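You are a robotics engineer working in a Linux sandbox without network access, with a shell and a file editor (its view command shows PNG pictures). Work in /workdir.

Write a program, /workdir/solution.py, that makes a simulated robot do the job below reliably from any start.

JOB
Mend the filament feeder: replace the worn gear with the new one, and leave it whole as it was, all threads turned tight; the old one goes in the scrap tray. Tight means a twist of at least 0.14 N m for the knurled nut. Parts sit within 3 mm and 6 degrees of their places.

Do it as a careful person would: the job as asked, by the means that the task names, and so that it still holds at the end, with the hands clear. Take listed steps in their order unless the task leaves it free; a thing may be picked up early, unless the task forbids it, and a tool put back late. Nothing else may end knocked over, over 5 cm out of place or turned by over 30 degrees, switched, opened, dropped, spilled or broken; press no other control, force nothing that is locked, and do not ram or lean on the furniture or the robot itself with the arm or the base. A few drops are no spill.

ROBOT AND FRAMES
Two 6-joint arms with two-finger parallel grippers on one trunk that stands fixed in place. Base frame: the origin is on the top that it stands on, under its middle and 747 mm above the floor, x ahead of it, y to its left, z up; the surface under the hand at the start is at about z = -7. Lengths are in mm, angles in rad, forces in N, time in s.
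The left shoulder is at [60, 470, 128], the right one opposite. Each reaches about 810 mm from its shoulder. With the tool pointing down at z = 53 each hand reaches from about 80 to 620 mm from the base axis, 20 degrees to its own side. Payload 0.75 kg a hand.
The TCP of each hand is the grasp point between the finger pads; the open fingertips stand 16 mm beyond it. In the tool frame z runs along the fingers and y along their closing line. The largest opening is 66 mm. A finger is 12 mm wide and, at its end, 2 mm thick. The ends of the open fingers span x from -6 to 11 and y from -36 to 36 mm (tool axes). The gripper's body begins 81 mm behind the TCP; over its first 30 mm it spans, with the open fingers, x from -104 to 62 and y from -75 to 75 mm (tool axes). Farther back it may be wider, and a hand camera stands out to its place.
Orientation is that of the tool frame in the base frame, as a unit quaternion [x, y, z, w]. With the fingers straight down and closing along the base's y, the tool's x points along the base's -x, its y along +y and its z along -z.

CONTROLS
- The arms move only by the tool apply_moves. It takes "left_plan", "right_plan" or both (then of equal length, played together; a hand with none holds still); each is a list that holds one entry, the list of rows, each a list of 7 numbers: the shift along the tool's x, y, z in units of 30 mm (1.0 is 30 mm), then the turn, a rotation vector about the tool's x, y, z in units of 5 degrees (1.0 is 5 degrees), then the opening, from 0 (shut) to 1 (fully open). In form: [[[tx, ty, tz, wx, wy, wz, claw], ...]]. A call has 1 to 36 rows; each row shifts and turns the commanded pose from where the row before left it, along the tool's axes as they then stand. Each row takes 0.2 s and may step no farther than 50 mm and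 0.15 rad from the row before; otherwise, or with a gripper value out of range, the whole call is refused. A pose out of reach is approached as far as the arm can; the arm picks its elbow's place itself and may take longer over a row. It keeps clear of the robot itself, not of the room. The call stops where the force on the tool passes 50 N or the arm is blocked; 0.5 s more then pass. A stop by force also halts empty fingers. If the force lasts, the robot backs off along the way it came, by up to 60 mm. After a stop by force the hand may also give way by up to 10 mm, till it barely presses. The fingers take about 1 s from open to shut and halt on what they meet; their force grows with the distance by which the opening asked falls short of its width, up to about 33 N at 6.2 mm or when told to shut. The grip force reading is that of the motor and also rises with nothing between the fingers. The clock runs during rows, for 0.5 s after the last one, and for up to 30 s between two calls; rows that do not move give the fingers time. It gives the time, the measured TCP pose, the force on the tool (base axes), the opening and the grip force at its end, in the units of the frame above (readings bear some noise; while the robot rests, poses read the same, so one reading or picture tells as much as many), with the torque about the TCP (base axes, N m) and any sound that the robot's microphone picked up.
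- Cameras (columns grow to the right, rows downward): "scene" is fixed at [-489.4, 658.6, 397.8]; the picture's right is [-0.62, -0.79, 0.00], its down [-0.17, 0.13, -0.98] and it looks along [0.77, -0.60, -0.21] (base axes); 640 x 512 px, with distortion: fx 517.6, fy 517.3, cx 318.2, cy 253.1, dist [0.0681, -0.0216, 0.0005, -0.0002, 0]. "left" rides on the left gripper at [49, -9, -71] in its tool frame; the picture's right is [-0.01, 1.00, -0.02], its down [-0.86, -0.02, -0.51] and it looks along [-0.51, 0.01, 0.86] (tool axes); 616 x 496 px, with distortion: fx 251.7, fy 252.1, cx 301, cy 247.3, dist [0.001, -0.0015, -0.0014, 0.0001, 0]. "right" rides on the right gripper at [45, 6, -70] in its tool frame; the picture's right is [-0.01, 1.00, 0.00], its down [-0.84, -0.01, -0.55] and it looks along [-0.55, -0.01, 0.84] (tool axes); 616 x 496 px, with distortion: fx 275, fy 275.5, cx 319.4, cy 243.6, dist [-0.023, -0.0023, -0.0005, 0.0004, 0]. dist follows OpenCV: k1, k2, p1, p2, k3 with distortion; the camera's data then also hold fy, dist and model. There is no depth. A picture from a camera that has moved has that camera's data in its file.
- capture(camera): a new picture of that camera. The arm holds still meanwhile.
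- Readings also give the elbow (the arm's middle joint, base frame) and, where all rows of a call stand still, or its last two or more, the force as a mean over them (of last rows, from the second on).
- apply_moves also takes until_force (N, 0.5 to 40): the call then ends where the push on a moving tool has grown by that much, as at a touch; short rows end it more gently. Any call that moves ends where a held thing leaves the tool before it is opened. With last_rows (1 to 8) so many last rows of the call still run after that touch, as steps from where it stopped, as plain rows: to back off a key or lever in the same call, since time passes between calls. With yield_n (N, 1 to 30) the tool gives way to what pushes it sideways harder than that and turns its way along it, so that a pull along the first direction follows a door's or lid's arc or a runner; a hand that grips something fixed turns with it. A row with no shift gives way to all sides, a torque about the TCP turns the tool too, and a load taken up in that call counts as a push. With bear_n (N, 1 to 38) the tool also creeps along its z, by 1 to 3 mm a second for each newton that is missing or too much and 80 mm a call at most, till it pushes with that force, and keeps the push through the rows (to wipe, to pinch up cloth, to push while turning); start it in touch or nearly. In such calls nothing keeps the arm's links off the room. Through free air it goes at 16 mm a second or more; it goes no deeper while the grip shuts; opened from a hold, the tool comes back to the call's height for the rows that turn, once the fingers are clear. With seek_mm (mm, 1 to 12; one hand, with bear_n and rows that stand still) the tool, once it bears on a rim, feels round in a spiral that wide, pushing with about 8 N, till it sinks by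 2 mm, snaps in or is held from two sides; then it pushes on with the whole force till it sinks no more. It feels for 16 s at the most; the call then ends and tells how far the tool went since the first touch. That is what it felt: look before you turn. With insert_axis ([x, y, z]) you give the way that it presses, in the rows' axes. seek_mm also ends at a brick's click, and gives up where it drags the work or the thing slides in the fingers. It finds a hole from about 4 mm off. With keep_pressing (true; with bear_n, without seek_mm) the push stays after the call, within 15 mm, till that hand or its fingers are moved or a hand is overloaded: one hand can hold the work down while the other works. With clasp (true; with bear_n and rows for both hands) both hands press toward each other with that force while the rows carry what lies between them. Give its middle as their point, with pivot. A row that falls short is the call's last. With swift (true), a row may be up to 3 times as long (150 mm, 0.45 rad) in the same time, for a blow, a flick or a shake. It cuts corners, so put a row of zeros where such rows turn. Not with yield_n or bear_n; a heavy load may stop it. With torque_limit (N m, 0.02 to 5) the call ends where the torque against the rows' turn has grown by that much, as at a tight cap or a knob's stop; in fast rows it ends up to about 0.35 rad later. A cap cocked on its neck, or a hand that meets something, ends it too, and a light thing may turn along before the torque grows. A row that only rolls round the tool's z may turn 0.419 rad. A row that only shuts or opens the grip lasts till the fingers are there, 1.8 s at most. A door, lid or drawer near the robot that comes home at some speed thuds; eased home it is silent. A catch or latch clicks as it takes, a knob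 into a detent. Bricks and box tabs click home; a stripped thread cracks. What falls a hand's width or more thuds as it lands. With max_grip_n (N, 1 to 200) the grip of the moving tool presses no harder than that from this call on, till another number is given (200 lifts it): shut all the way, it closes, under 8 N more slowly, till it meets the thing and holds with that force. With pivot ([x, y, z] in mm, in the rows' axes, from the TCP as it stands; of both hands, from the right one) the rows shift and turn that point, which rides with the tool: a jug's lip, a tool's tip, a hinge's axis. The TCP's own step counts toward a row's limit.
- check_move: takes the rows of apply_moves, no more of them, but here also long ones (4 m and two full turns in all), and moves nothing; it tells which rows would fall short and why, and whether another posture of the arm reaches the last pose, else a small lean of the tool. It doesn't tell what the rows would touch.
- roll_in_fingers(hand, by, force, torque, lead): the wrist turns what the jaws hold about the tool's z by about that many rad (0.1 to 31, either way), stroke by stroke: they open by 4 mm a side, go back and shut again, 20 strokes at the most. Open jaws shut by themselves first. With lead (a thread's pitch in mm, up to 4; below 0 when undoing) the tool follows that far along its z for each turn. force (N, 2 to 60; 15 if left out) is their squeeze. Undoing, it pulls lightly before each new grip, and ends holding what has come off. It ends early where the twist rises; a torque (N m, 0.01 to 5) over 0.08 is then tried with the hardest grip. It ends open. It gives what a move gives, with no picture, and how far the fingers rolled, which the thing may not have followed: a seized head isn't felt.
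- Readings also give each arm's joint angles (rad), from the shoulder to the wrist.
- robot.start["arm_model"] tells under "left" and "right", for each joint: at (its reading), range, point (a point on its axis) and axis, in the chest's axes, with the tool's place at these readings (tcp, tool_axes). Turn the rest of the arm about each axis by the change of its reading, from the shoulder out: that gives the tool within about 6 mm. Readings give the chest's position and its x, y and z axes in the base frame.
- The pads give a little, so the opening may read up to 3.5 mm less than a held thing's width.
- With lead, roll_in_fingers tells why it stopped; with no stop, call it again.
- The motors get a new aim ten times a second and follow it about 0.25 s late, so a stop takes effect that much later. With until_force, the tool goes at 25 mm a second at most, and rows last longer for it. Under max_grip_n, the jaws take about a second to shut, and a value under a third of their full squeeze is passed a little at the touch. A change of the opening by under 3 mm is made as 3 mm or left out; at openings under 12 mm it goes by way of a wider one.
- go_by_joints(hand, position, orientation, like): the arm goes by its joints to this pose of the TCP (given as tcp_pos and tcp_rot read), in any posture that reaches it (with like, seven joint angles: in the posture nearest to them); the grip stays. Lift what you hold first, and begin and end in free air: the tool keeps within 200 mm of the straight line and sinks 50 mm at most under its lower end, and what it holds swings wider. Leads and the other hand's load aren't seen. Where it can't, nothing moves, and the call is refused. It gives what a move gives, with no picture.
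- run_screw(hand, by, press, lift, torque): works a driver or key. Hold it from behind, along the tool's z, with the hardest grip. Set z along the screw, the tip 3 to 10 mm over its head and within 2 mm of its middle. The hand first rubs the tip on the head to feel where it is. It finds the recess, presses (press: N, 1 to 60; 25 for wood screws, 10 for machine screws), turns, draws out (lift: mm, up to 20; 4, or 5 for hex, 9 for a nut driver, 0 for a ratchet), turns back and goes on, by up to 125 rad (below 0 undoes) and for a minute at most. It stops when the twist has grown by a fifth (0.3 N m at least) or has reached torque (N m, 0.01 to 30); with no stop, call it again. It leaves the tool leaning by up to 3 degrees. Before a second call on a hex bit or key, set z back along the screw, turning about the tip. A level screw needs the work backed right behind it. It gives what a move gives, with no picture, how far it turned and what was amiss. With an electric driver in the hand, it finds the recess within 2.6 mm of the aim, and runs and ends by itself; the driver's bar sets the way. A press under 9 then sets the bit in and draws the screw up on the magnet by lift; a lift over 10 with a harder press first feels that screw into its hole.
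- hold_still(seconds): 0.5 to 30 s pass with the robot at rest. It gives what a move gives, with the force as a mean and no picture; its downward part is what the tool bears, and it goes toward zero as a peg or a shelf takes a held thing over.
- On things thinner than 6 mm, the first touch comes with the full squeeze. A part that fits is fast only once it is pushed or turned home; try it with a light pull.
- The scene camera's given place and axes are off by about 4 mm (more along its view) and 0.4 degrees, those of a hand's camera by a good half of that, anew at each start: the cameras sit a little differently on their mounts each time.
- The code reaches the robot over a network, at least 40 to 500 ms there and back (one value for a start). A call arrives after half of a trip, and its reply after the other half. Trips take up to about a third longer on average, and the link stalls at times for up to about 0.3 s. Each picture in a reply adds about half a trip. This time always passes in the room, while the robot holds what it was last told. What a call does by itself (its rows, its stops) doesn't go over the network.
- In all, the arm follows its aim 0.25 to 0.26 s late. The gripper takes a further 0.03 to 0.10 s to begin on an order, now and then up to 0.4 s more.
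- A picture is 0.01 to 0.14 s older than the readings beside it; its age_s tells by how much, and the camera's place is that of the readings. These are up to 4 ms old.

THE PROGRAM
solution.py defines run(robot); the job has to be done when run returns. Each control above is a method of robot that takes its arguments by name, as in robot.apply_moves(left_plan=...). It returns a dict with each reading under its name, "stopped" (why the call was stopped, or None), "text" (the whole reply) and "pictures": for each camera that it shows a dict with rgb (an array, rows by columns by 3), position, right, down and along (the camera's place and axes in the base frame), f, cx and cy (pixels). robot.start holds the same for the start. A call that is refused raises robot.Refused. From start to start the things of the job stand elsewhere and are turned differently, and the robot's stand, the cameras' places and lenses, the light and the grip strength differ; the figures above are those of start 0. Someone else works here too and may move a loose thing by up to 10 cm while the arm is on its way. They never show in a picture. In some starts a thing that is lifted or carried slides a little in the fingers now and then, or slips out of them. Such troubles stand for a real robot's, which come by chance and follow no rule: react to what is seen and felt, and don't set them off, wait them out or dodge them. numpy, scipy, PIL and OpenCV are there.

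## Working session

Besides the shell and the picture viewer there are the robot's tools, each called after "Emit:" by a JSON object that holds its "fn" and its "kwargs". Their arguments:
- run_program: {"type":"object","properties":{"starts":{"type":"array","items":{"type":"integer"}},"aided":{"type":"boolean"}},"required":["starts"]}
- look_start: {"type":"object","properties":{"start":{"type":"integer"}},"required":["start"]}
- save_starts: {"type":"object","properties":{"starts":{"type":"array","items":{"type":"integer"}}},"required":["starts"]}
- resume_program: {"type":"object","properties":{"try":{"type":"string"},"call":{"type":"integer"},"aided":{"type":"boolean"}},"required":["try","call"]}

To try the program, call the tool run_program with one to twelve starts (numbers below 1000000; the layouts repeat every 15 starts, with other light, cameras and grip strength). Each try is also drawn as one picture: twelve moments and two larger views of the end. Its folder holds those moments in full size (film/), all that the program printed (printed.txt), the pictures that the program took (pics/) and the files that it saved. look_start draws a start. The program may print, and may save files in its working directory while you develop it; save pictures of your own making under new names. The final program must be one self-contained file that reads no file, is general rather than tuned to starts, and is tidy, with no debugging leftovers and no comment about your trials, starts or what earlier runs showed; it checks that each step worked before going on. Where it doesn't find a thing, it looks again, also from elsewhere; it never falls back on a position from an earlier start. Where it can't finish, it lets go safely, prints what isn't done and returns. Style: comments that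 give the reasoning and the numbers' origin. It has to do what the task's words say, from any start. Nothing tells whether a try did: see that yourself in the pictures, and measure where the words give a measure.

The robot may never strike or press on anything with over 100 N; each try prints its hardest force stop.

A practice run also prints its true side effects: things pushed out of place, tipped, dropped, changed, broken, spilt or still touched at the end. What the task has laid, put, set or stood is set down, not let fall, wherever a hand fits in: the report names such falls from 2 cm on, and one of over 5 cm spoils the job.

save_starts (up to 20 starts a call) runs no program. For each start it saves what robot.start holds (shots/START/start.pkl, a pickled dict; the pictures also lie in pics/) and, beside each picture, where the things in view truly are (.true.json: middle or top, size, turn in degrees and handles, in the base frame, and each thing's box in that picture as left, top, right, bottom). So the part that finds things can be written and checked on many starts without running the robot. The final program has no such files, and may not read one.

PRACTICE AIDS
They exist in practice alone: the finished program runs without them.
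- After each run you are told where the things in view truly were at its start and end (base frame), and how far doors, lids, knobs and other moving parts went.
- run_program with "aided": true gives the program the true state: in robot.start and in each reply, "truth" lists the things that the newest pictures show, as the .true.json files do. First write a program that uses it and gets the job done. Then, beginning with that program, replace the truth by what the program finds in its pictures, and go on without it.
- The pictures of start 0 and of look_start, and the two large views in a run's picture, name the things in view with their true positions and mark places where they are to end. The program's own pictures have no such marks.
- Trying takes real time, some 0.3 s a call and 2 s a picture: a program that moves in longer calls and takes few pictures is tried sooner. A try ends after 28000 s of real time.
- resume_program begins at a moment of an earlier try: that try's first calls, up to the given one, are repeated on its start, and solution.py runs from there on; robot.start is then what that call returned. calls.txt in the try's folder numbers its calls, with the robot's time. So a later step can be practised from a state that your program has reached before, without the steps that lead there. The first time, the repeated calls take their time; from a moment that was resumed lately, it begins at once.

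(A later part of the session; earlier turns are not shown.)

```bash
cd /workdir && cat src/40_arm.py
```

```text
# ---------------------------------------------------------------------------
# An arm: its kinematics, and moves that allow for the friction in its joints.
# ---------------------------------------------------------------------------

class Trouble(Exception):
    """A step that did not work and that its own retries could not put right."""


class Slip(Exception):
    """What the fingers held has left them."""


JOINTS = [0, 1, 3, 4, 5, 6]  # the third of the seven readings belongs to no joint
# A joint stays put until its aim leads it by about this much (half the measured width of
# its hysteresis loop, taken at the low end so that a move rather falls short than overshoots).
PLAY = np.array([2.5, 11.5, 7.0, 3.0, 3.0, 1.0]) / 1000
HAND = 200.0  # from the wrist to the TCP
REACH = 588.0  # from the shoulder to the wrist; the arm is straight, and hard to steer, at 606
MAX_ROWS = 36
TIPS = pose([0, 0, TIP])


class Arm:
    def __init__(self, robot, side):
        self.robot, self.side = robot, side
        model, chest = robot.start["arm_model"][side], np.array(robot.start["chest position"])
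        self.zero = np.array(model["at"])[JOINTS]
        self.limits = np.array(model["range"])[JOINTS]
        self.pivots = np.array(model["point"])[JOINTS] + chest
        self.axes = np.array(model["axis"])[JOINTS]
        self.axes /= norm(self.axes, axis=1, keepdims=True)
        self.tool_at_zero = pose(model["tcp"] + chest, Rotation.from_matrix(np.transpose(model["tool_axes"])).as_matrix())
        self.sense = np.sign(self.axes[0, 2])  # the left arm counts its waist and rolls the other way
        self.shoulder = self.pivots[1]
        self.own = np.sign(self.shoulder[1])  # the sign of y on this arm's side
        self.offsets = np.zeros(6)  # true minus read joint angles, found by calibration
        self.claw, self.held_width, self.heard, self.parked = FULL_OPENING, None, "", False
        self.take_in(robot.start)
        self.aim = self.joints.copy()  # rows are steps from the commanded pose, so that is tracked
        self.sag = np.zeros(6)  # where a joint would rest without friction, minus its aim
        self.given_mount = inverse(self.chain(self.joints)[0]) @ camera_pose(robot.start["pictures"][side])
        self.mount = self.given_mount

    def chain(self, joints):
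        """The tool's pose and its Jacobian."""
        frame, axes, pivots = np.eye(4), [], []
        for axis, pivot, angle in zip(self.axes, self.pivots, joints - self.zero):
            axes.append(frame[:3, :3] @ axis)
            pivots.append(apply(frame, pivot))
            rotation = turn(axis * angle)
            frame = frame @ pose(pivot - rotation @ pivot, rotation)
        tool = frame @ self.tool_at_zero
        return tool, np.vstack([np.cross(axes, tool[:3, 3] - pivots).T, np.transpose(axes)])

    def azimuth(self, place):
        return np.arctan2(place[1] - self.shoulder[1], place[0] - self.shoulder[0])

    def stretch(self, frame):
        return norm(apply(frame, [0, 0, -HAND]) - self.shoulder)

    def within_reach(self, frame):
        """The same place, with the fingers swung outward as far as it takes to reach it."""
        axis = np.cross(heading(self.azimuth(frame[:3, 3])), UP)
        for lean in np.arange(0, 0.9, 0.01):
            leaning = pose(frame[:3, 3], turn(axis * lean) @ frame[:3, :3])
            if self.stretch(leaning) < REACH:
                break
        return leaning

    def solve(self, goal, near=None):
        """The readings at which the tool truly has this pose, or None if it is out of reach."""
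        if near is None:
            out = self.azimuth(goal[:3, 3])
            near = np.array([self.sense * out, 0.3, 1.5, 0, 1.3, self.sense * wrap(out - yaw_of(goal))])
        joints = near + self.offsets
        lever = np.array([1, 1, 1, HAND, HAND, HAND])
        for _ in range(40):
            tool, jacobian = self.chain(joints)
            miss, jacobian = gap(tool, goal) * lever, jacobian * lever[:, None]
            if np.abs(miss).max() < 0.01:
                joints = joints - self.offsets
                inside = (joints > self.limits[:, 0] + 0.1) & (joints < self.limits[:, 1] - 0.05)
                return joints if inside.all() else None
            step = np.linalg.solve(jacobian.T @ jacobian + np.eye(6), jacobian.T @ miss)
            joints = joints + step * min(1, 0.4 / np.abs(step).max())
        return None

    def take_in(self, reply):
        """Keep a reply's readings. The angles are rounded to 1 mrad; the TCP reading refines them."""
        self.reply = reply
        joints = np.array(reply[self.side + "_joint angles"])[JOINTS]
        tool, jacobian = self.chain(joints)
        read = pose(reply[self.side + "_tcp_pos"], Rotation.from_quat(reply[self.side + "_tcp_rot"]).as_matrix())
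        trust = 1 / np.array([0.1, 0.1, 0.1, 0.001, 0.001, 0.001])
        jacobian = jacobian * trust[:, None]
        self.joints = joints + np.linalg.solve(jacobian.T @ jacobian + np.eye(6) / 0.0004 ** 2,
                                               jacobian.T @ (gap(tool, read) * trust))
        self.opening = reply[self.side + "_opening"]
        self.force = np.array(reply[self.side + "_ft_force"])
        self.twist = reply[self.side + "_wrist_torque"][2]

    @property
    def tool(self):
        return self.chain(self.joints + self.offsets)[0]

    def line(self, start, goal, stride):
        """Poses from start to goal. The hand turns the way that keeps its wrist off the end stop."""
        ends = [self.azimuth(f[:3, 3]) + wrap(yaw_of(f) - self.azimuth(f[:3, 3])) for f in (start, goal)]
        spin = ends[1] - ends[0]
        lean = turn_of(start[:3, :3].T @ turn([0, 0, -spin]) @ goal[:3, :3])
        shift = goal[:3, 3] - start[:3, 3]
        count = int(np.ceil(max(norm(shift) / stride, (abs(spin) + norm(lean)) / 0.11, 1)))
        return [pose(start[:3, 3] + t * shift, turn([0, 0, t * spin]) @ start[:3, :3] @ turn(t * lean))
                for t in np.arange(1, count + 1) / count]

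    def plan(self, goals, stride):
        path, start = [self.joints], self.tool
        for goal in goals:
            for frame in self.line(start, goal, stride):
                path.append(self.solve(self.within_reach(frame), path[-1]))
                if path[-1] is None:
                    raise Trouble(f"the {self.side} arm can't reach {np.round(frame[:3, 3])}")
            start = goal
        return path

    def rows_for(self, aims):
        frames = [self.chain(self.aim)[0]]
        for before, aim in zip([self.aim] + aims, aims):
            step = gap(frames[-1], self.chain(aim)[0])
            count = 1 + int(max(norm(step[:3]) / 45, norm(step[3:]) / 0.135))  # a row may take 50 mm and 0.15 rad
            frames += [self.chain(joints)[0] for joints in np.linspace(before, aim, count + 1)[1:]]
        return [self.row(step_of(inverse(a) @ b)) for a, b in zip(frames, frames[1:])]

    def row(self, step=(0, 0, 0, 0, 0, 0)):
        units = [30.0] * 3 + [np.radians(5)] * 3
        return [float(v) for v in np.divide(step, units)] + [float(self.claw / FULL_OPENING)]

    def play(self, rows, **options):
        """Run rows; tells whether all of them were carried out as given."""
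        self.parked = False
        for first in range(0, len(rows), MAX_ROWS):
            reply = self.robot.apply_moves(**{self.side + "_plan": [rows[first:first + MAX_ROWS]]}, **options)
            self.take_in(reply)
            self.heard += str(reply.get("heard", ""))
            cut_short = reply["stopped"] or any("approached as far" in key for key in reply)
            LOG_PLAY(self, reply)
            if cut_short:
                self.aim = self.joints.copy()  # a stop takes the command back to where the tool is
            if self.held_width and self.opening < self.held_width - 5:
                self.held_width = None
                raise Slip
            if cut_short:
                return False
        return True

    def follow(self, path, exact, **options):
        """Run along joint positions. An exact run aims each joint ahead by its play, the way that it has to go."""
        lead, aims, rest = self.aim + self.sag - self.joints, [], self.joints
        for joints in path[1:]:
            moving = np.abs(joints - rest) > 0.0006
            lead, rest = np.where(moving, np.sign(joints - rest) * PLAY, lead), np.where(moving, joints, rest)
            aims.append(joints + lead.clip(-PLAY, PLAY) * exact - self.sag)
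        if not self.aim_at(*aims, **options):
            return False
        # A joint that slid slowly along trails by its whole play; of any other, only the bounds are known.
        slid = exact & ((self.joints - path[0]) * np.sign(lead) > 0.002)
        lead = np.where(slid, lead, self.aim + self.sag - self.joints).clip(-PLAY, PLAY)
        self.sag = self.joints + lead - self.aim
        return True

    def move(self, *goals, stride=30.0, exact=False, **options):
        """Go through the goals on straight lines, stride mm a row."""
        return self.follow(self.plan(goals, stride), exact, **options)

    def rise(self, by, stride=5.0):
        self.move(shifted(self.tool, by * UP), stride=stride, exact=True)

    def lower(self, goal, force=9.0):
        """Go down to the goal, or until something is in the way; gives the height that is left.

        The joints' friction alone can stop a move, so a stop counts only if a second go gets no farther."""
        if self.tool[2, 3] - goal[2, 3] > 16:
            self.move(shifted(goal, 10 * UP), stride=5.0, exact=True, until_force=force + 3)
        sag = self.sag
        for _ in range(6):
            before = self.tool[2, 3]
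            if self.move(goal, stride=2.0, exact=True, until_force=force) or before - self.tool[2, 3] < 1.5:
                break
        left = self.tool[2, 3] - goal[2, 3]
        if left > 3:
            self.sag = sag  # it was held up, which says nothing of its sag
        return left

    def push(self, by):
        """Shift the aim alone: against something fixed, that adds some 1.5 N for each mm."""
        aim = self.solve(shifted(self.chain(self.aim + self.offsets)[0], by), self.aim)
        if aim is None:
            raise Trouble(f"the {self.side} arm is at the end of its reach")
        self.aim_at(*np.linspace(self.aim, aim, 4)[1:])

    def aim_at(self, *aims, **options):
        rows, self.aim = self.rows_for(list(aims)), aims[-1]
        return self.play(rows, **options)

    def relax(self):
        """Aim each joint at the middle of its play: the arm then neither presses nor creeps when it is shaken."""
        self.aim_at(self.joints - self.sag)

    def miss(self, goal):
        return gap(self.tool @ TIPS, goal @ TIPS)

    def trim(self, miss):
        """Take out a small sideways miss with the wrist alone. A dying wiggle frees it from its friction."""
        tool, jacobian = self.chain(self.joints + self.offsets)
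        sideways = jacobian[:2, 3:] + np.cross(jacobian[3:, 3:].T, tool[:3, 2] * TIP).T[:2]
        step = np.linalg.solve(np.vstack([sideways, jacobian[5, 3:]]), miss[[0, 1, 5]])
        aim = self.joints + np.r_[0, 0, 0, step] - self.sag
        self.aim_at(*(aim + np.array([0, 0, 0, 1, 1, 0]) * mrad / 1000 for mrad in (7, -6, 5, -4, 3, 0)))
        self.sag = np.r_[self.sag[:3], (self.sag + 2 * (self.joints - self.aim))[3:] / 3]

    def settle(self, goal, within=0.5, height=1.2):
        """Correct until the fingertips are at the goal, sideways and in height.

        The big joints move in jerks of about a millimetre, so the last 3.5 mm are left to the wrist."""
        trimmed, unloaded = False, self.force[2]
        for attempt in range(8):
            miss = self.miss(goal)
            free = attempt < 5 and self.force[2] < unloaded + 12  # beyond that, it stands on something
            if free and (norm(miss[:2]) > 3.5 or abs(miss[2]) > height or norm(miss[3:]) > 0.03):
                self.move(goal, stride=2.0, exact=True)
                trimmed = False
            elif trimmed and norm(miss[:2]) < within or norm(miss[:2]) > 8:
                return
            else:
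                self.trim(miss)
                trimmed = True

    @property
    def wrist(self):
        return self.sense * self.joints[5]

    def roll_to(self, wrist, stride=0.41, **options):
        """Turn the last joint alone; a positive turn tightens."""
        by = wrist - self.wrist
        count = int(abs(by) / stride) + 1
        self.aim = self.aim + np.r_[0, 0, 0, 0, 0, self.sense * by]
        return self.play([self.row([0, 0, 0, 0, 0, by / count])] * count, **options)

    def set_claw(self, opening):
        self.claw, self.held_width = min(opening, FULL_OPENING), None
        self.play([self.row()] * 2)

    def grip(self, width):
        """Shut the fingers; tells whether they hold something of this width. The pads give by up to 3.5 mm."""
        self.set_claw(0)
        if width - 4.5 < self.opening < width + 2.5:
            self.held_width = self.opening
        return self.held_width is not None

    def bear(self, force, **options):
        """Press straight down, whichever way the hand leans."""
        self.play([self.row()] * 5, bear_n=force, insert_axis=[float(v) for v in -self.tool[2, :3]], **options)
        self.aim = self.joints.copy()  # the robot has moved the command along with the tool

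    def view_of(self, picture, joints, opening):
        tool = self.chain(joints + self.offsets)[0]
        view = View(picture, tool @ self.mount)
        view.hidden = view.outline(fingers(round(opening), 75), tool)
        return view

    def shoot(self):
        return self.robot.capture(camera=self.side)["pictures"][self.side], self.joints, self.opening

    def look(self):
        return self.view_of(*self.shoot())

    def find_mount(self, pictures):
        """The camera's given place is some 2.5 mm off; the open fingers in its pictures tell the true one."""
        tool, shape = fingers_down([0, 0, 0], 0), fingers(FULL_OPENING, 40)
        views = [View(picture, tool @ self.given_mount) for picture in pictures]
        guess = pose(np.median([search(view, shape, tool, 8)[0][:3, 3] for view in views], 0), tool[:3, :3])
        found, support = fit_pose(views, shape, guess, [4, 4, 4, 0.004, 0.004, 0.004], FAR)
        if support < 0.4:
            raise Trouble(f"the {self.side} camera does not show the fingers clearly")
        self.mount = inverse(found) @ views[0].camera
```

```bash
cd /workdir && cat src/45_calibration.py src/50_bench.py src/60_survey.py
```

```text
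# How far the joints' readings are from their true angles (measured spread), and how well
# the feeder's x, y, z, yaw and size are known before the calibration.
OFFSET_SPREAD = [0.015, 0.012, 0.012, 0.05, 0.025, 0.05]
FEEDER_SPREAD = [30, 30, 6, 0.2, 0.03]


def calibrate(arms, sightings, feeder):
    """Find the arms' joint offsets from views of the feeder, which stands upright and still.

    sightings lists (arm, joints, the feeder's pose in the camera's frame).
    Gives the feeder's pose, its size relative to the model, and each view's error in mm."""
    top = pose([0, 0, 90])  # where the work is done, and where the pictures fix the pose best

    def errors(x):
        size = np.diag([1, 1, 1, 1 + x[4]])  # a larger feeder that looks the same is farther away
        for arm, offsets in zip(arms, x[5:].reshape(-1, 6)):
            arm.offsets = offsets
        return np.array([gap(feeder @ upright(x[:3], x[3]) @ top,
                             arm.chain(joints + arm.offsets)[0] @ arm.mount @ pose((seen @ size)[:3, 3], seen[:3, :3]) @ top)
                         for arm, joints, seen in sightings])

    def misfit(state):
        scaled = (errors(state * spread) / [0.3, 0.3, 0.3, 0.004, 0.004, 0.003]).ravel()
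        return np.r_[scaled / (1 + (scaled / 2) ** 2) ** 0.25, state]  # damps the pull of a bad view

    spread = np.array(FEEDER_SPREAD + OFFSET_SPREAD * len(arms))
    x = least_squares(misfit, np.zeros(len(spread))).x * spread
    return feeder @ upright(x[:3], x[3]), 1 + x[4], norm(errors(x)[:, :3], axis=1)


# ---------------------------------------------------------------------------
# The bench: what is known of the feeder, its parts, the trays and the free table.
# ---------------------------------------------------------------------------

TABLE = -7.0  # the table's height to within a centimetre, until the calibration measures it
TRAY_FLOOR = 4.0
CELL = 5.0
GRID = np.stack(np.meshgrid(np.arange(-200, 520, CELL), np.arange(-440, 440, CELL)), -1)


def tones(colours):
    """Brightness, red over green and blue over green, as logarithms: a change of light only shifts them."""
    red, green, blue = np.moveaxis(np.log(np.maximum(colours, 0) + 10), -1, 0)
    return np.stack([green, red - green, blue - green], -1)


def wood_in(view, wood):
    """The pixels that show bare table: patches of about its tone, grown up to the nearest sharp edges."""
    tone = tones(cv2.GaussianBlur(view.image, (0, 0), 1.2)) - wood
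    slope = np.hypot(*(norm(cv2.Sobel(tone, -1, *order), axis=2) for order in ((1, 0), (0, 1)))) / 8
    light, redder, bluer = np.moveaxis(tone, 2, 0)
    off_colour = np.hypot(redder / 0.09, bluer / 0.2)  # the grain stays under 1; glare takes it up to 3
    # Grain and shadows change by under 3 % a pixel. The floor is about half as bright as the table.
    plain = (slope < 0.03) & (off_colour < 3) & (light > -0.6) & ~view.hidden
    _, patches = cv2.connectedComponents(cv2.erode(plain.astype(np.uint8), np.ones((3, 3))), connectivity=4)
    alike = (off_colour < 1) & (light > -0.25)
    share = np.bincount(patches.ravel(), alike.ravel()) / np.bincount(patches.ravel())
    return alike | (share[patches] > 0.2) & (patches > 0)


class Tray(collections.namedtuple("Tray", "frame size height support")):
    def depth(self, points):
        """How far inside its outline the points lie."""
        return (self.size / 2 - np.abs(apply(inverse(self.frame), points)[..., :2])).min(-1)

    def walls(self):
        length, width = self.size
        return Shape(*(box(8, width, 0, self.height, x=side * (length / 2 - 2)) for side in (1, -1)),
                     *(box(length, 8, 0, self.height, y=side * (width / 2 - 2)) for side in (1, -1))).moved(self.frame)


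class Part:
    def __init__(self, name, kind, x):
        self.name, self.kind, self.x = name, kind, x
        self.pose = None  # where it lies; None while it is on the feeder

    def resize(self, size):
        self.shape = self.kind.shape.moved(np.diag([size, size, size, 1]))
        self.seat = pose(size * np.array([self.x, 0, self.kind.seat]))
        self.seated_shape = self.shape.moved(self.seat)
        self.length, self.width, self.height = np.ptp(self.shape.corners, axis=0)
        self.travel = size * (self.kind.peg - self.kind.seat)  # from its seat till it is free
        self.hold = size * self.kind.hold


class Bench:
    def __init__(self):
        self.worn, self.new = Part("worn gear", GEAR, SHAFT), Part("new gear", GEAR, SHAFT)
        self.cover, self.knob = Part("cover", COVER, 0), Part("knob", KNOB, SHAFT)
        self.nuts = [Part("first nut", NUT, STUD), Part("second nut", NUT, -STUD)]
        self.parts = [self.worn, self.new, self.cover, *self.nuts, self.knob]
        self.new.pose = pose()
        self.feeder = None
        self.resize(0.965)  # feeders measure 93 to 100 % of the model

    def resize(self, size):
        self.size, self.body = size, feeder_body().moved(np.diag([size, size, size, 1]))
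        for part in self.parts:
            part.resize(size)

    @property
    def table(self):
        return self.feeder[2, 3]

    def model(self, without=None):
        return sum((p.seated_shape for p in self.parts if p.pose is None and p is not without), self.body)

    def seat_of(self, part):
        return self.feeder @ part.seat

    def place_of(self, part):
        return self.seat_of(part) if part.pose is None else part.pose

    def loose_parts(self, without):
        return [part for part in self.parts if part.pose is not None and part is not without]

    def obstacles(self, without):
        fixed = TRUNK + self.model(without).moved(self.feeder) + self.scrap_tray.walls() + self.parts_tray.walls()
        return sum((part.shape.moved(part.pose) for part in self.loose_parts(without)), fixed)

    def refit(self, view, without=None):
        """The feeder isn't fixed, so it is followed from picture to picture. Gives how far it seems to have risen."""
        model = self.model(without)
        for reach, yaws in ((4, (0,)), (40, np.arange(-0.4, 0.41, 0.05))):
            frame, _ = search(view, model, self.feeder, reach, yaws)
            frame, support = fit_pose([view], model, frame, [3, 3, 3, 0.005, 0.005, 0.02], NEAR * 2)
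            if support > 0.42:
                top = apply(frame, 90 * UP) - 90 * UP
                risen, self.feeder = top[2] - self.feeder[2, 3], upright(top, yaw_of(frame))
                LOG('  refit', support, top, np.degrees(yaw_of(frame)))
                return risen
        LOG('  refit FAILED', support)
        return None

    def height_on_peg(self, view, part):
        """How far above its seat the view shows the part, or None if it doesn't show it there."""
        frame, support = max((fit_pose([view], part.shape, shifted(self.seat_of(part), lift * UP), [0.3, 0.3, 2, 0, 0, 0])
                              for lift in (0, 3.5)), key=lambda result: result[1])
        LOG('  on peg', part.name, support, frame[:3, 3] - self.seat_of(part)[:3, 3])
        return frame[2, 3] - self.seat_of(part)[2, 3] if support > 0.38 else None

    def locate(self, view, part, reach):
        """Look for a loose part within reach of where it was; tells whether it is there."""
        view = view.without(self.model(), self.feeder)
        for other in self.loose_parts(part):
            view = view.without(other.shape, other.pose)
        yaws = np.arange(-1, 1.01, 0.1) * min(reach / 60, np.pi / 2) if part.kind is COVER else (0,)
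        frame, match = search(view, part.shape, part.pose, reach, yaws)
        frame, support = fit_pose([view], part.shape, frame, [3, 3, 1.5, 0, 0, 0.1 * (part.kind is COVER)], NEAR * 2)
        LOG('  locate', part.name, reach, match, support, frame[:3, 3], frame[:3, 3] - part.pose[:3, 3])
        if support > 0.42:
            part.pose = frame
        return support > 0.42

    def free_spots(self, part, arms, shared=False):
        """A few places on bare table for the part, near the feeder and in easy reach (of both arms, if shared)."""
        room = self.room - part.length / 2
        for other in self.loose_parts(part):
            room = np.minimum(room, norm(GRID - other.pose[:2, 3], axis=2) - (other.length + part.length) / 2)
        away = norm(GRID - self.feeder[:2, 3], axis=2)
        radii = [norm(GRID - arm.shoulder[:2], axis=2) for arm in arms]
        for radius in [np.maximum(*radii) - 100] if shared else radii:
            # The open fingers need 20 mm beside a part; more is better, should it be knocked.
            cost = np.abs(away - 150) + np.abs(radius - 400) / 4 + 5 * np.maximum(40 - room, 0)
            cost[(room < 18) | (radius < 220) | (radius > 560) | (away < 110) | (norm(GRID, axis=2) < 130)] = np.inf
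            for _ in range(2):
                if np.isfinite(cost.min()):
                    spot = GRID.reshape(-1, 2)[cost.argmin()]
                    yield upright([*spot, self.table]), cost.min() / 50
                    cost[norm(GRID - spot, axis=2) < 50] = np.inf

    def find_feeder(self, views):
        """Try the feeder's shape, at all turns, under each yellow spot (its knob) that has red (its plate) near it."""
        best, model = 0.45, self.model()
        for view in views:
            red, green, blue = np.moveaxis(np.log(view.image + 20), 2, 0)
            yellow = cv2.GaussianBlur(np.minimum(red, green) - blue, (0, 0), 4)
            spots = yellow - cv2.GaussianBlur(yellow, (0, 0), 14)
            plate = cv2.blur((red - green > 0.6).astype(np.float32), (81, 81))
            spots *= (spots == cv2.dilate(spots, np.ones((41, 41)))) * np.minimum(plate, 0.03) * ~view.hidden
            for index in np.argsort(-spots, axis=None)[:2]:
                knob = view.on_level(np.unravel_index(index, spots.shape)[::-1], TABLE + 97)[0]
                if norm(knob[:2] - view.camera[:2, 3]) > 450:
                    continue
                frame, _ = search(view, model, upright(knob - 97 * UP), 8, np.arange(0, np.pi, 0.1))
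                frame, support = fit_pose([view], model, frame, [10, 10, 15, 0.06, 0.06, 0.1], NEAR * 2)
                support *= view.shows(Edges(view, model, frame, hidden_too=True).pixels).mean() ** 0.25
                if support > best:
                    top = view.on_level(view.pixels(apply(frame, 90 * UP)), TABLE + 90)[0]
                    best, self.feeder = support, upright(top - 90 * UP, yaw_of(frame))

    def map_table(self, views):
        """Mark where some view shows bare table, and find the trays. Tells whether both were found."""
        cells = level(GRID.reshape(-1, 2), self.table).reshape(*GRID.shape[:2], 3)
        around = norm(cells - self.feeder[:3, 3], axis=2) < 200  # most of this is table
        votes, trays = np.zeros(GRID.shape[:2]), {"scrap": [], "parts": []}
        for view in views:
            pixels = view.pixels(cells)
            seen = view.without(self.model(), self.feeder).shows(pixels)
            if (seen & around).sum() < 0.15 * around.sum():
                continue
            wood = np.diag(np.percentile(tones(view.colours(pixels))[seen & around], [70, 50, 50], axis=0))
            columns, rows = pixels[seen].round().astype(int).T
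            votes[seen] += wood_in(view, wood)[rows, columns] - 0.3  # tall things and shadows hide some of it
            _, redder, bluer = np.moveaxis(tones(view.image) - wood, 2, 0)
            for least in (0.12, 0.25, 0.4):  # glare washes the colours out, so several bounds are tried
                trays["scrap"] += self.trays_in(view, redder > least, 19)
                trays["parts"] += self.trays_in(view, bluer - redder > 0.5 + least, 10)
        if not all(trays.values()):
            return False
        self.scrap_tray, self.parts_tray = (max(found, key=lambda tray: tray.support) for found in trays.values())
        bare = cv2.morphologyEx((votes > 0).astype(np.uint8), cv2.MORPH_CLOSE, np.ones((3, 3)))  # over the planks' seams
        _, regions = cv2.connectedComponents(cv2.morphologyEx(bare, cv2.MORPH_OPEN, np.ones((3, 3))))
        bare = np.isin(regions, regions[norm(cells - self.feeder[:3, 3], axis=2) < 100]) & (regions > 0)
        for tray in (self.scrap_tray, self.parts_tray):
            bare &= tray.depth(cells) < -3
        self.room = cv2.distanceTransform(np.pad(bare, 1).astype(np.uint8), cv2.DIST_L2, 5)[1:-1, 1:-1] * CELL
        self.new.pose = shifted(self.parts_tray.frame, TRAY_FLOOR * UP)
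        return True

    def trays_in(self, view, mask, height):
        """The patches of a mask that have a tray's size and outline."""
        mask = cv2.morphologyEx((mask & ~view.hidden).astype(np.uint8), cv2.MORPH_OPEN, np.ones((2, 2)))
        for contour in cv2.findContours(mask, cv2.RETR_EXTERNAL, cv2.CHAIN_APPROX_SIMPLE)[0]:
            if min(cv2.boundingRect(contour)[2:]) < 40:
                continue
            outline = cv2.convexHull(view.on_level(contour, self.table + height)[:, :2].astype(np.float32))
            middle, size, degrees = cv2.minAreaRect(outline)
            if min(size) > 80 and max(size) < 210 and cv2.contourArea(outline) > 0.85 * np.prod(size):
                frame, rim = upright([*middle, self.table], np.radians(degrees)), Shape(box(*size, height - 1, height))
                edges = Edges(view, rim, frame, hidden_too=True)
                support = (edges.steps(3)[1][:, 0] * view.shows(edges.pixels)).mean()
                if support > 0.5:
                    yield Tray(frame, np.array(size), height, support)


# ---------------------------------------------------------------------------
# The survey: find the things, and calibrate both arms on the feeder.
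# ---------------------------------------------------------------------------

OVERHEAD = 310.0  # the fingertips then pass over the 265 mm tall leaflet
# Looks over the table as x, y (to the arm's own side), yaw, pitch; the second round only if something is missing.
SURVEY_ROUNDS = (((320, 150, 0, 0.05), (200, 150, 0, 0.3), (90, 220, 0, 0.5)),
                 ((260, 120, -1.2, 0.1), (380, 260, -0.6, 0.2), (120, 130, -2.2, 0.2), (260, 330, 0, 0.3)))
# Looks at the feeder as yaw (from the arm's own direction), setback and height. Turning the
# hand separates the errors of the wrist's joints; changing its distance tells the feeder's size.
CALIBRATION_LOOKS = ((0.3, 90, 230), (0.3, 0, 210), (1.3, 0, 145), (2.5, 10, 145), (0.1, 30, 138))


def park(arm):
    if not arm.parked:
        lifted = shifted(arm.tool, UP * np.clip(OVERHEAD - arm.tool[2, 3], 0, 110))
        arm.move(lifted, fingers_down([300, arm.own * 400, OVERHEAD], 0), stride=40)
        arm.parked = True


def survey(arms, bench):
    """Gives the arms with the one that is nearer to the feeder first."""
    shots, calibrated = [], False
    for looks in SURVEY_ROUNDS:
        for arm in arms:
            park(arm)
        for arm in arms:
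            for x, y, yaw, pitch in looks:
                arm.move(fingers_down([x, arm.own * y, OVERHEAD], arm.own * yaw, pitch), stride=40)
                shots.append((arm, arm.shoot()))
            park(arm)
        if not calibrated:
            for arm in arms:
                arm.find_mount([shot[0] for owner, shot in shots if owner is arm])
            bench.find_feeder([arm.view_of(*shot) for arm, shot in shots])
            if bench.feeder is None:
                continue
            arms = sorted(arms, key=lambda arm: norm(bench.feeder[:3, 3] - arm.shoulder))
            shots += measure_feeder(arms[::-1], bench)
            calibrated = True
        if bench.map_table([arm.view_of(*shot) for arm, shot in shots]):
            return arms
    raise Trouble("the feeder and both trays could not be found")


def measure_feeder(arms, bench):
    """Calibrate the arms on the feeder, and find its pose, its size and which end is which. Gives the shots taken."""
    model, feeder, shots = bench.model(), bench.feeder, []
    ways, sightings, votes = [pose(), upright([0, 0, 0], np.pi)], [[], []], np.zeros(2)
    for arm, other in zip(arms, arms[::-1]):
        park(other)
        agreeing = 0
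        for count, (yaw, setback, height) in enumerate(CALIBRATION_LOOKS * 2):
            if count >= len(CALIBRATION_LOOKS) and agreeing >= 4:
                break
            if height < 200 and not agreeing:
                continue  # too low for a hand whose place is still some centimetres uncertain
            yaw = arm.azimuth(feeder[:3, 3]) + arm.own * (yaw - 0.3 * (count // len(CALIBRATION_LOOKS)))
            arm.move(fingers_down(feeder[:3, 3] + height * UP - setback * heading(yaw), yaw))
            shots.append((arm, arm.shoot()))
            view = arm.view_of(*shots[-1][1])
            reach, yaws = (15, (-0.03, 0, 0.03)) if agreeing else (50, np.arange(-0.2, 0.21, 0.05))
            for k, way in enumerate(ways):
                start, _ = search(view, model, feeder @ way, reach, yaws)
                seen, support = max((fit_pose([view], model, start, [20, 20, 20, 0.1, 0.1, 0.1], stages)
                                     for stages in (NEAR * 2, FAR)), key=lambda result: result[1])
                if support > 0.45:
                    sightings[k].append((arm, arm.joints, inverse(view.camera) @ seen))
                    votes[k] += support
            if votes.any():
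                k = votes.argmax()
                found, size, errors = calibrate(arms, sightings[k], bench.feeder @ ways[k])
                feeder = found @ ways[k]
                agreeing = sum(owner is arm and error < 2.5 for (owner, _, _), error in zip(sightings[k], errors))
        if agreeing < 4:
            raise Trouble(f"the {arm.side} camera's views of the feeder do not agree")
    LOG('calibrated', votes, found[:3, 3], bench.size * size, [np.degrees(arm.offsets) for arm in arms], errors)
    bench.feeder = found
    bench.resize(bench.size * size)
    return shots
```

```bash
cd /workdir && cat src/70_grasps.py src/80_job.py
```

```text
# ---------------------------------------------------------------------------
# Grasps: which hand carries a part, and how it is turned at either end of the way.
# ---------------------------------------------------------------------------

PINCH = pose([2, 0, TIP - 4])  # the middle of the pads' ends, which goes on a part's axis
PITCHES = np.arange(-5, 6) * 0.13
STEP = np.pi / 12
Grasp = collections.namedtuple("Grasp", "arm pitch turn")  # turn: the hand's yaw, from the part's own


def hand_on(part, frame, grasp):
    """The tool's pose on the upright part. A leaning pad's corner dips, so the hand stays higher for it."""
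    height = part.hold + 4 * np.cos(grasp.pitch) + 6 * abs(np.sin(grasp.pitch))
    return fingers_down(frame[:3, 3] + height * UP, yaw_of(frame) + grasp.turn, grasp.pitch) @ inverse(PINCH)


def pose_cost(arm, tool, opening, obstacles, table, lift=0.0):
    """How awkward a pose is, for the arm's reach and for the room round the hand; infinite if it can't be had."""
    stretch = max(arm.stretch(tool), arm.stretch(shifted(tool, lift * UP)))
    twist = wrap(yaw_of(tool) - arm.azimuth(tool[:3, 3]))
    if not 200 < stretch < REACH - 4 or abs(twist) > 2.6:
        return np.inf
    housing = apply(tool, HOUSING)
    housing_room = min(obstacles.clearance(housing).min(), housing[:, 2].min() - table)
    finger_room = obstacles.clearance(apply(tool, fingers(round(opening), 75).points)).min()
    if housing_room < -5 or finger_room < -1 or arm.solve(tool) is None:
        return np.inf
    return (max(stretch - 540, 0) / 25) ** 2 + (max(25 - housing_room, 0) / 8) ** 2 + max(3.5 - finger_room, 0) ** 2 / 2 \
        + (twist / 2.5) ** 2


def grasps_at(arms, bench, part, frame, lift):
    """The costs of all ways to hold the part at this place and to lift it straight."""
    obstacles, costs = bench.obstacles(part), {}
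    for arm, pitch, step in itertools.product(arms, PITCHES, range(24)):
        grasp = Grasp(arm, pitch, step * STEP)
        cost = pose_cost(arm, hand_on(part, frame, grasp), part.width + 8, obstacles, bench.table, lift)
        if np.isfinite(cost):
            costs[grasp] = cost + 8 * abs(pitch)
    return costs


def plan_carry(arms, bench, part, targets, to_seat):
    """The best grasp where the part is, target, and grasp there; None if no one hand can do it.

    The hand keeps its lean, as the part has to stay upright. It can hold the cover only across its
    width, and the cover and the knob go back on the feeder turned as they came off."""
    starts = grasps_at(arms, bench, part, bench.place_of(part), 15 + part.travel * (part.pose is None))
    if part.kind is COVER:
        starts = {grasp: cost for grasp, cost in starts.items() if abs(np.sin(grasp.turn)) < 0.01}
    kept = 3 if to_seat and part.kind in (COVER, KNOB) else 2  # how much of a grasp is the same at both ends
    cheapest = {grasp[:kept]: grasp for grasp in sorted(starts, key=starts.get, reverse=True)}
    plans = [(starts[cheapest[end[:kept]]] + cost + extra, cheapest[end[:kept]], target, end)
             for target, extra in targets
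             for end, cost in grasps_at(arms, bench, part, target, 15 + part.travel * to_seat).items()
             if end[:kept] in cheapest]
    LOG_PLAN(part, plans)
    return min(plans, key=lambda plan: plan[0])[1:] if plans else None


# ---------------------------------------------------------------------------
# The repair.
# ---------------------------------------------------------------------------

SEAT, SCRAP, ASIDE = "on the feeder", "in the scrap tray", "aside"
STROKE = 2.7  # the wrist turns this far either way; its stops are at 3.05
TIGHT = 0.28  # N m: twice what is asked, as the reading is only good to about 0.05; the feeder turns along at 0.45


class Repair:
    def __init__(self, robot):
        self.arms = [Arm(robot, side) for side in ("left", "right")]
        self.bench = Bench()
        self.grip = None  # the held part's pose in the tool frame

    def steps(self):
        bench = self.bench
        yield "find the feeder and the trays", self.survey
        yield "pull the knob off", lambda: self.carry(bench.knob, ASIDE)
        for nut in bench.nuts:
            yield f"undo the {nut.name}", lambda nut=nut: self.carry(nut, ASIDE)
        yield "lift the cover off", lambda: self.carry(bench.cover, ASIDE)
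        yield "put the worn gear in the scrap tray", lambda: self.carry(bench.worn, SCRAP)
        yield "fit the new gear", lambda: self.carry(bench.new, SEAT)
        yield "put the cover back", lambda: self.carry(bench.cover, SEAT)
        for nut in bench.nuts:
            yield f"put the {nut.name} back", lambda nut=nut: self.carry(nut, SEAT)
            yield f"tighten the {nut.name}", lambda nut=nut: self.screw_down(nut)
        yield "press the knob back on", lambda: self.carry(bench.knob, SEAT)

    def survey(self):
        self.arms = survey(self.arms, self.bench)
        self.hunt(self.bench.new)

    def travel(self, arm, goal):
        """Go up, over the feeder's height to above the goal, and down to it; gives the height that is left."""
        for other in self.arms:
            if other is not arm:
                park(other)
        clear = self.bench.table + 101 * self.bench.size + TIP + 27  # a held gear hangs 12 mm below the fingertips
        miss = gap(arm.tool, goal)
        if norm(miss[:2]) > 8 or norm(miss[3:]) > 0.1:
            if arm.tool[2, 3] < clear - 5:
                arm.rise(clear - arm.tool[2, 3], stride=12.0)
            arm.move(shifted(goal, UP * max(clear - goal[2, 3], 0)), stride=16.0 if arm.held_width else 30.0)
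        return arm.lower(goal)

    def carry(self, part, where):
        """Take a part somewhere, starting afresh whenever it isn't where it was, or slips."""
        bench = self.bench
        for _ in range(10):
            LOG('=== carry', part.name, where)
            targets = {SEAT: [(bench.seat_of(part), 0)], ASIDE: bench.free_spots(part, self.arms),
                       SCRAP: [(shifted(bench.scrap_tray.frame, TRAY_FLOOR * UP), 0)]}[where]
            plan, leg = plan_carry(self.arms, bench, part, targets, where is SEAT), where
            if plan is None:  # one hand sets it down where the other can take over
                plan, leg = plan_carry(self.arms, bench, part, bench.free_spots(part, self.arms, shared=True), False), ASIDE
            if plan is None:
                raise Trouble(f"no hand can get at the {part.name}")
            start, target, end = plan
            try:
                if not self.take(part, start):
                    self.hunt(part)
                elif (self.put_on(part, end) if leg is SEAT else self.set_down(part, target, end)) and leg is where:
                    return
            except Slip:
                LOG('SLIP', part.name, start.arm.tool[:3, 3])
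                part.pose = upright([*start.arm.tool[:2, 3], bench.table], yaw_of(start.arm.tool @ self.grip))
                self.hunt(part)
        raise Trouble(f"the {part.name} could not be put {where}")

    def hunt(self, part):
        """Look for a part that has been moved or has fallen."""
        bench = self.bench
        part.pose = bench.place_of(part)
        place = part.pose[:3, 3]
        arm = min(self.arms, key=lambda arm: norm(place - arm.shoulder))
        arm.claw = FULL_OPENING
        for yaw in (0.3, 2.0, -1.4):
            yaw = arm.azimuth(place) + arm.own * yaw
            self.travel(arm, fingers_down([*place[:2], bench.table + 180] + 50 * heading(yaw), yaw))
            view = arm.look()
            if norm(place[:2] - bench.seat_of(part)[:2, 3]) < 30 and bench.height_on_peg(view, part) is not None:
                part.pose = None
                return
            if bench.locate(view, part, 130):
                return
        raise Trouble(f"the {part.name} is nowhere to be seen")

    def find(self, view, part):
        """The part's pose as this view shows it, if it is about where it should be."""
        bench = self.bench
        if part.pose is not None:
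            return part.pose if bench.locate(view, part, 12) else None
        bench.refit(view)
        height = bench.height_on_peg(view, part)
        return None if height is None else shifted(bench.seat_of(part), height * UP)

    def take(self, part, grasp):
        """Grip a part and lift it clear; tells whether it was there to be gripped."""
        arm, bench, seated = grasp.arm, self.bench, part.pose is None
        arm.claw = min(part.width + (8 if seated else 18), FULL_OPENING)
        frame = bench.place_of(part)
        self.travel(arm, shifted(hand_on(part, frame, grasp), UP * max(22, seated * (part.travel + 5))))
        frame = self.find(arm.look(), part)
        if frame is None:
            return False
        goal = hand_on(part, frame, grasp)
        if norm(arm.miss(goal)[:2]) > 2:
            arm.settle(shifted(goal, UP * (arm.tool[2, 3] - goal[2, 3] - 2)), within=1.0, height=3.0)
        left = arm.lower(goal)
        frame = self.find(arm.look(), part)
        LOG('  lowered', left)
        if left > 4 or frame is None:
            arm.rise(25)
            return False
        arm.settle(hand_on(part, frame, grasp), within=0.5 if seated else 1.0)
        if seated and part.kind is NUT:
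            self.unscrew(arm, part)
        elif not self.close_on(arm, part, frame):
            arm.set_claw(part.width + 8)
            arm.rise(25)
            return False
        elif seated:
            self.pull_off(arm, part)
        if seated:
            part.pose = frame
            arm.rise(part.travel + 4, stride=4.0)
        return True

    def close_on(self, arm, part, frame):
        gripped = arm.grip(part.width)
        self.grip = inverse(arm.tool) @ frame
        self.grip[1, 3] = 0  # the fingers centre it
        LOG('  grip', part.name, gripped, arm.opening, self.grip[:3, 3])
        return gripped

    def see_grip(self, arm, view, part):
        """Measure how the part sits in the fingers, where it may have slid."""
        pinch = arm.tool @ PINCH
        starts = [arm.tool @ self.grip, search(view, part.shape, arm.tool @ self.grip, 8)[0]]
        best = 0.0
        for start, tilt in itertools.product(starts, (0.01, 0.2)):
            held = inverse(pinch) @ start
            step, support = fit(lambda x: [(view, part.shape, pinch @ nudge(x) @ held)], [3, 1, 2, 0.01, tilt, 0.02], NEAR * 2)
            LOG('    in hand', tilt, support, step * [1, 1, 1, 57, 57, 57])
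            if support > best + 0.04:  # a freer fit has to be clearly better
                best, found = support, PINCH @ nudge(step) @ held
        if best > 0.35:
            self.grip = found
        LOG('  in hand', part.name, best, self.grip[:3, 3])

    def draw(self, arm, part, most):
        """Pull on a gripped part with up to so many N. If it stays fast, or the feeder comes along, go back."""
        start, sag, feeder = arm.tool, arm.sag, self.bench.feeder
        arm.rise(4.5, stride=2.0)
        arm.sag = sag
        for _ in range(10):
            if arm.tool[2, 3] - start[2, 3] > 3.5 or arm.force[2] < -most:
                break
            arm.push(2.5 * UP)
        risen = arm.tool[2, 3] - start[2, 3]
        LOG('  draw', part.name, risen, arm.force, arm.heard)
        if risen > 3.5:
            along = self.bench.refit(arm.look().without(part.shape, arm.tool @ self.grip), part)
            LOG('  along', along)
            if along is not None and risen - along > 2.5:
                return True
            self.bench.feeder = feeder
            arm.move(start, stride=1.5, exact=True)
            arm.sag = sag
        arm.relax()
        return False

    def pull_off(self, arm, part):
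        """A push fit can hold more than the feeder's 12 N weight; the other hand then holds the feeder down."""
        if self.draw(arm, part, 22):
            return
        helper = next(other for other in self.arms if other is not arm)
        way_in = self.way_to_foot(helper, arm)
        helper.claw = 0
        helper.move(*way_in[:-1], stride=25.0)
        helper.settle(way_in[-2], within=2.0, height=3.0)
        left = helper.lower(way_in[-1])
        helper.bear(20, keep_pressing=True)
        LOG('  holding', left, helper.force)
        try:
            came = self.draw(arm, part, 34)
        finally:
            helper.move(*way_in[-2::-1], stride=10.0, exact=True)
            park(helper)
        if not came:
            raise Trouble(f"the {part.name} does not come off")

    def way_to_foot(self, arm, other):
        """Poses that bring the shut fingertips on to the feeder's foot, slanting in under the other hand."""
        bench = self.bench
        other_hand = Shape(box(166, 150, -115, -60, x=-21), drum(45, -240, -115)) + fingers(FULL_OPENING, 75)
        obstacles, poses = bench.obstacles(None) + other_hand.moved(other.tool), []
        for x, y in ((54, 0), (-54, 0), (15, 37), (15, -37), (-30, 37), (-30, -37)):
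            tips = apply(bench.feeder, bench.size * np.array([x, y, FOOT[2]])) + 8 * UP
            for swing, lean, roll in itertools.product(np.arange(-4, 5) * 0.25, (0.6, 0.75, 0.9), (-1.57, 0, 1.57)):
                tool = fingers_down(tips, arm.azimuth(tips) + swing, -lean) @ upright([0, 0, -TIP], roll)
                poses.append((pose_cost(arm, tool, 0, obstacles, bench.table) + lean + swing ** 2 + abs(x * y) / 1000, tool))
        cost, tool = min(poses, key=lambda entry: entry[0])
        LOG('  foot', cost, apply(inverse(bench.feeder), tool[:3, 3]), tool[:3, 2], tool[:3, 0])
        if not np.isfinite(cost):
            raise Trouble("there is no room to hold the feeder down")
        back = -unit(tool[:3, 2] * [1, 1, 0])
        return [shifted(tool, out * back + up * UP) for out, up in ((110, 130), (50, 25), (0, 6), (0, -14))]

    def set_down(self, part, target, grasp):
        """Stand the held part on the table or in a tray, by touch; tells whether it is seen to stand there."""
        arm = grasp.arm
        self.travel(arm, shifted(hand_on(part, target, grasp), 25 * UP))
        self.see_grip(arm, arm.look(), part)
        goal = upright(target[:3, 3], yaw_of(arm.tool @ self.grip)) @ inverse(self.grip)
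        left = arm.lower(shifted(goal, -12 * UP), force=7.0)
        arm.relax()
        held = arm.tool @ self.grip
        part.pose = upright(held[:3, 3], yaw_of(held))
        LOG('  set down', left - 12, part.pose[:3, 3], arm.force)
        arm.set_claw(part.width + 14)
        arm.rise(22)
        return self.bench.locate(arm.look(), part, 8)

    def put_on(self, part, grasp):
        """Slide the held part over its peg and down to its seat; tells whether it is seen to sit there."""
        arm, bench = grasp.arm, self.bench
        above = shifted(hand_on(part, bench.seat_of(part), grasp), (part.travel + 14) * UP)
        arm.heard = ""

        def height():
            return (arm.tool @ self.grip)[2, 3] - bench.seat_of(part)[2, 3]

        for _ in range(5):
            self.travel(arm, above)
            view = arm.look()
            self.see_grip(arm, view, part)
            bench.refit(view.without(part.shape, arm.tool @ self.grip))
            yaw = yaw_of(bench.feeder if part.kind is COVER else arm.tool @ self.grip)
            goal = upright(bench.seat_of(part)[:3, 3], yaw) @ inverse(self.grip)
            above = shifted(goal, (part.travel + 12) * UP)
            arm.move(shifted(goal, (part.travel + 7) * UP), shifted(goal, (part.travel + 2) * UP), stride=1.5, exact=True)
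            arm.settle(shifted(goal, (part.travel + 2) * UP))
            arm.bear(6, seek_mm=3)  # the holes leave about 0.6 mm of play, which is about what the pictures tell
            LOG('  sought', height() - part.travel, arm.miss(goal)[:3] @ bench.feeder[:3, :3], arm.force)
            if height() < part.travel - 3:
                arm.lower(shifted(arm.tool, -(height() + 8) * UP))
                LOG('  down', height(), arm.force)
                if height() < (4.5 if part.kind in (NUT, KNOB) else 2):
                    break
            arm.rise(part.travel + 12 - height(), stride=3.0)
        else:
            raise Trouble(f"the {part.name} does not go on")
        for force in (14, 24, 36) * (part.kind is KNOB):
            if "snap" not in arm.heard:
                arm.move(shifted(arm.tool, -40 * UP), stride=1.5, until_force=force)
                LOG('  press', force, height(), arm.heard)
        arm.relax()
        arm.set_claw(part.width + 8)
        part.pose = None
        arm.rise(max(20, part.travel))
        return self.find(arm.look(), part) is not None

    def regrip_nut(self, arm, nut, wrist):
        """Open, wind the wrist round, and grip the nut dead centre: off centre, a turn drags the feeder about."""
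        arm.set_claw(nut.width + 11)
        arm.relax()
        arm.roll_to(wrist)
        view = arm.look()
        self.bench.refit(view.without(nut.shape, shifted(self.bench.seat_of(nut), 2 * UP)), nut)
        height = self.bench.height_on_peg(view, nut)
        frame = shifted(self.bench.seat_of(nut), UP * (2 if height is None else height))
        arm.settle(fingers_down(frame[:3, 3] + (TIP + nut.hold) * UP, yaw_of(arm.tool)))
        arm.relax()
        if not self.close_on(arm, nut, frame):
            raise Slip
        return height

    def unscrew(self, arm, nut):
        """The thread is 3.9 mm long and a stroke takes 0.7 of that; from 2.7 mm on, a light pull tests it."""
        for _ in range(14):
            height = self.regrip_nut(arm, nut, STROKE)
            arm.roll_to(-STROKE)
            if (height is None or height > 2.7) and self.draw(arm, nut, 7):
                return
        raise Trouble(f"the {nut.name} does not come off")

    def screw_down(self, nut):
        place = self.bench.seat_of(nut)[:3, 3] + (TIP + nut.hold + 4) * UP
        arm = min(self.arms, key=lambda arm: norm(place - arm.shoulder) + 30 * arm.parked)
        arm.claw = nut.width + 11
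        self.travel(arm, fingers_down(place, arm.azimuth(place) if arm.parked else yaw_of(arm.tool)))
        for _ in range(14):
            height = self.regrip_nut(arm, nut, -STROKE)
            free = arm.roll_to(STROKE, torque_limit=0.12)
            LOG('  stroke', height, free, arm.wrist, arm.twist)
            if (not free or arm.twist > 0.12) and self.tighten(arm, nut):
                arm.set_claw(nut.width + 11)
                arm.rise(25)
                self.find(arm.look(), nut)
                return
        raise Trouble(f"the {nut.name} does not get tight")

    def tighten(self, arm, nut):
        height = self.regrip_nut(arm, nut, -1.0)
        twists = []
        while arm.wrist < 1.0 and len(twists) < 60:
            arm.roll_to(arm.wrist + 0.04 * (not twists or twists[-1] < TIGHT))
            twists.append(arm.twist)
            if len(twists) >= 3 and min(twists[-3:]) >= TIGHT:
                break
        LOG('  tighten', height, arm.wrist, np.array(twists))
        return np.mean(twists[-3:]) > 0.22


def run(robot):
    robot = BEGIN(robot)
    repair = Repair(robot)
    steps = list(repair.steps())
    try:
        while steps:
            steps[0][1]()
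            steps.pop(0)
            CHECKPOINT(repair, len(steps))
    except (Trouble, robot.Refused) as trouble:
        LOG('TROUBLE', traceback.format_exc())
        print(f"Stopped: {trouble}. Not done: {'; '.join(name for name, _ in steps)}.")
    for arm in repair.arms:
        park(arm)
```

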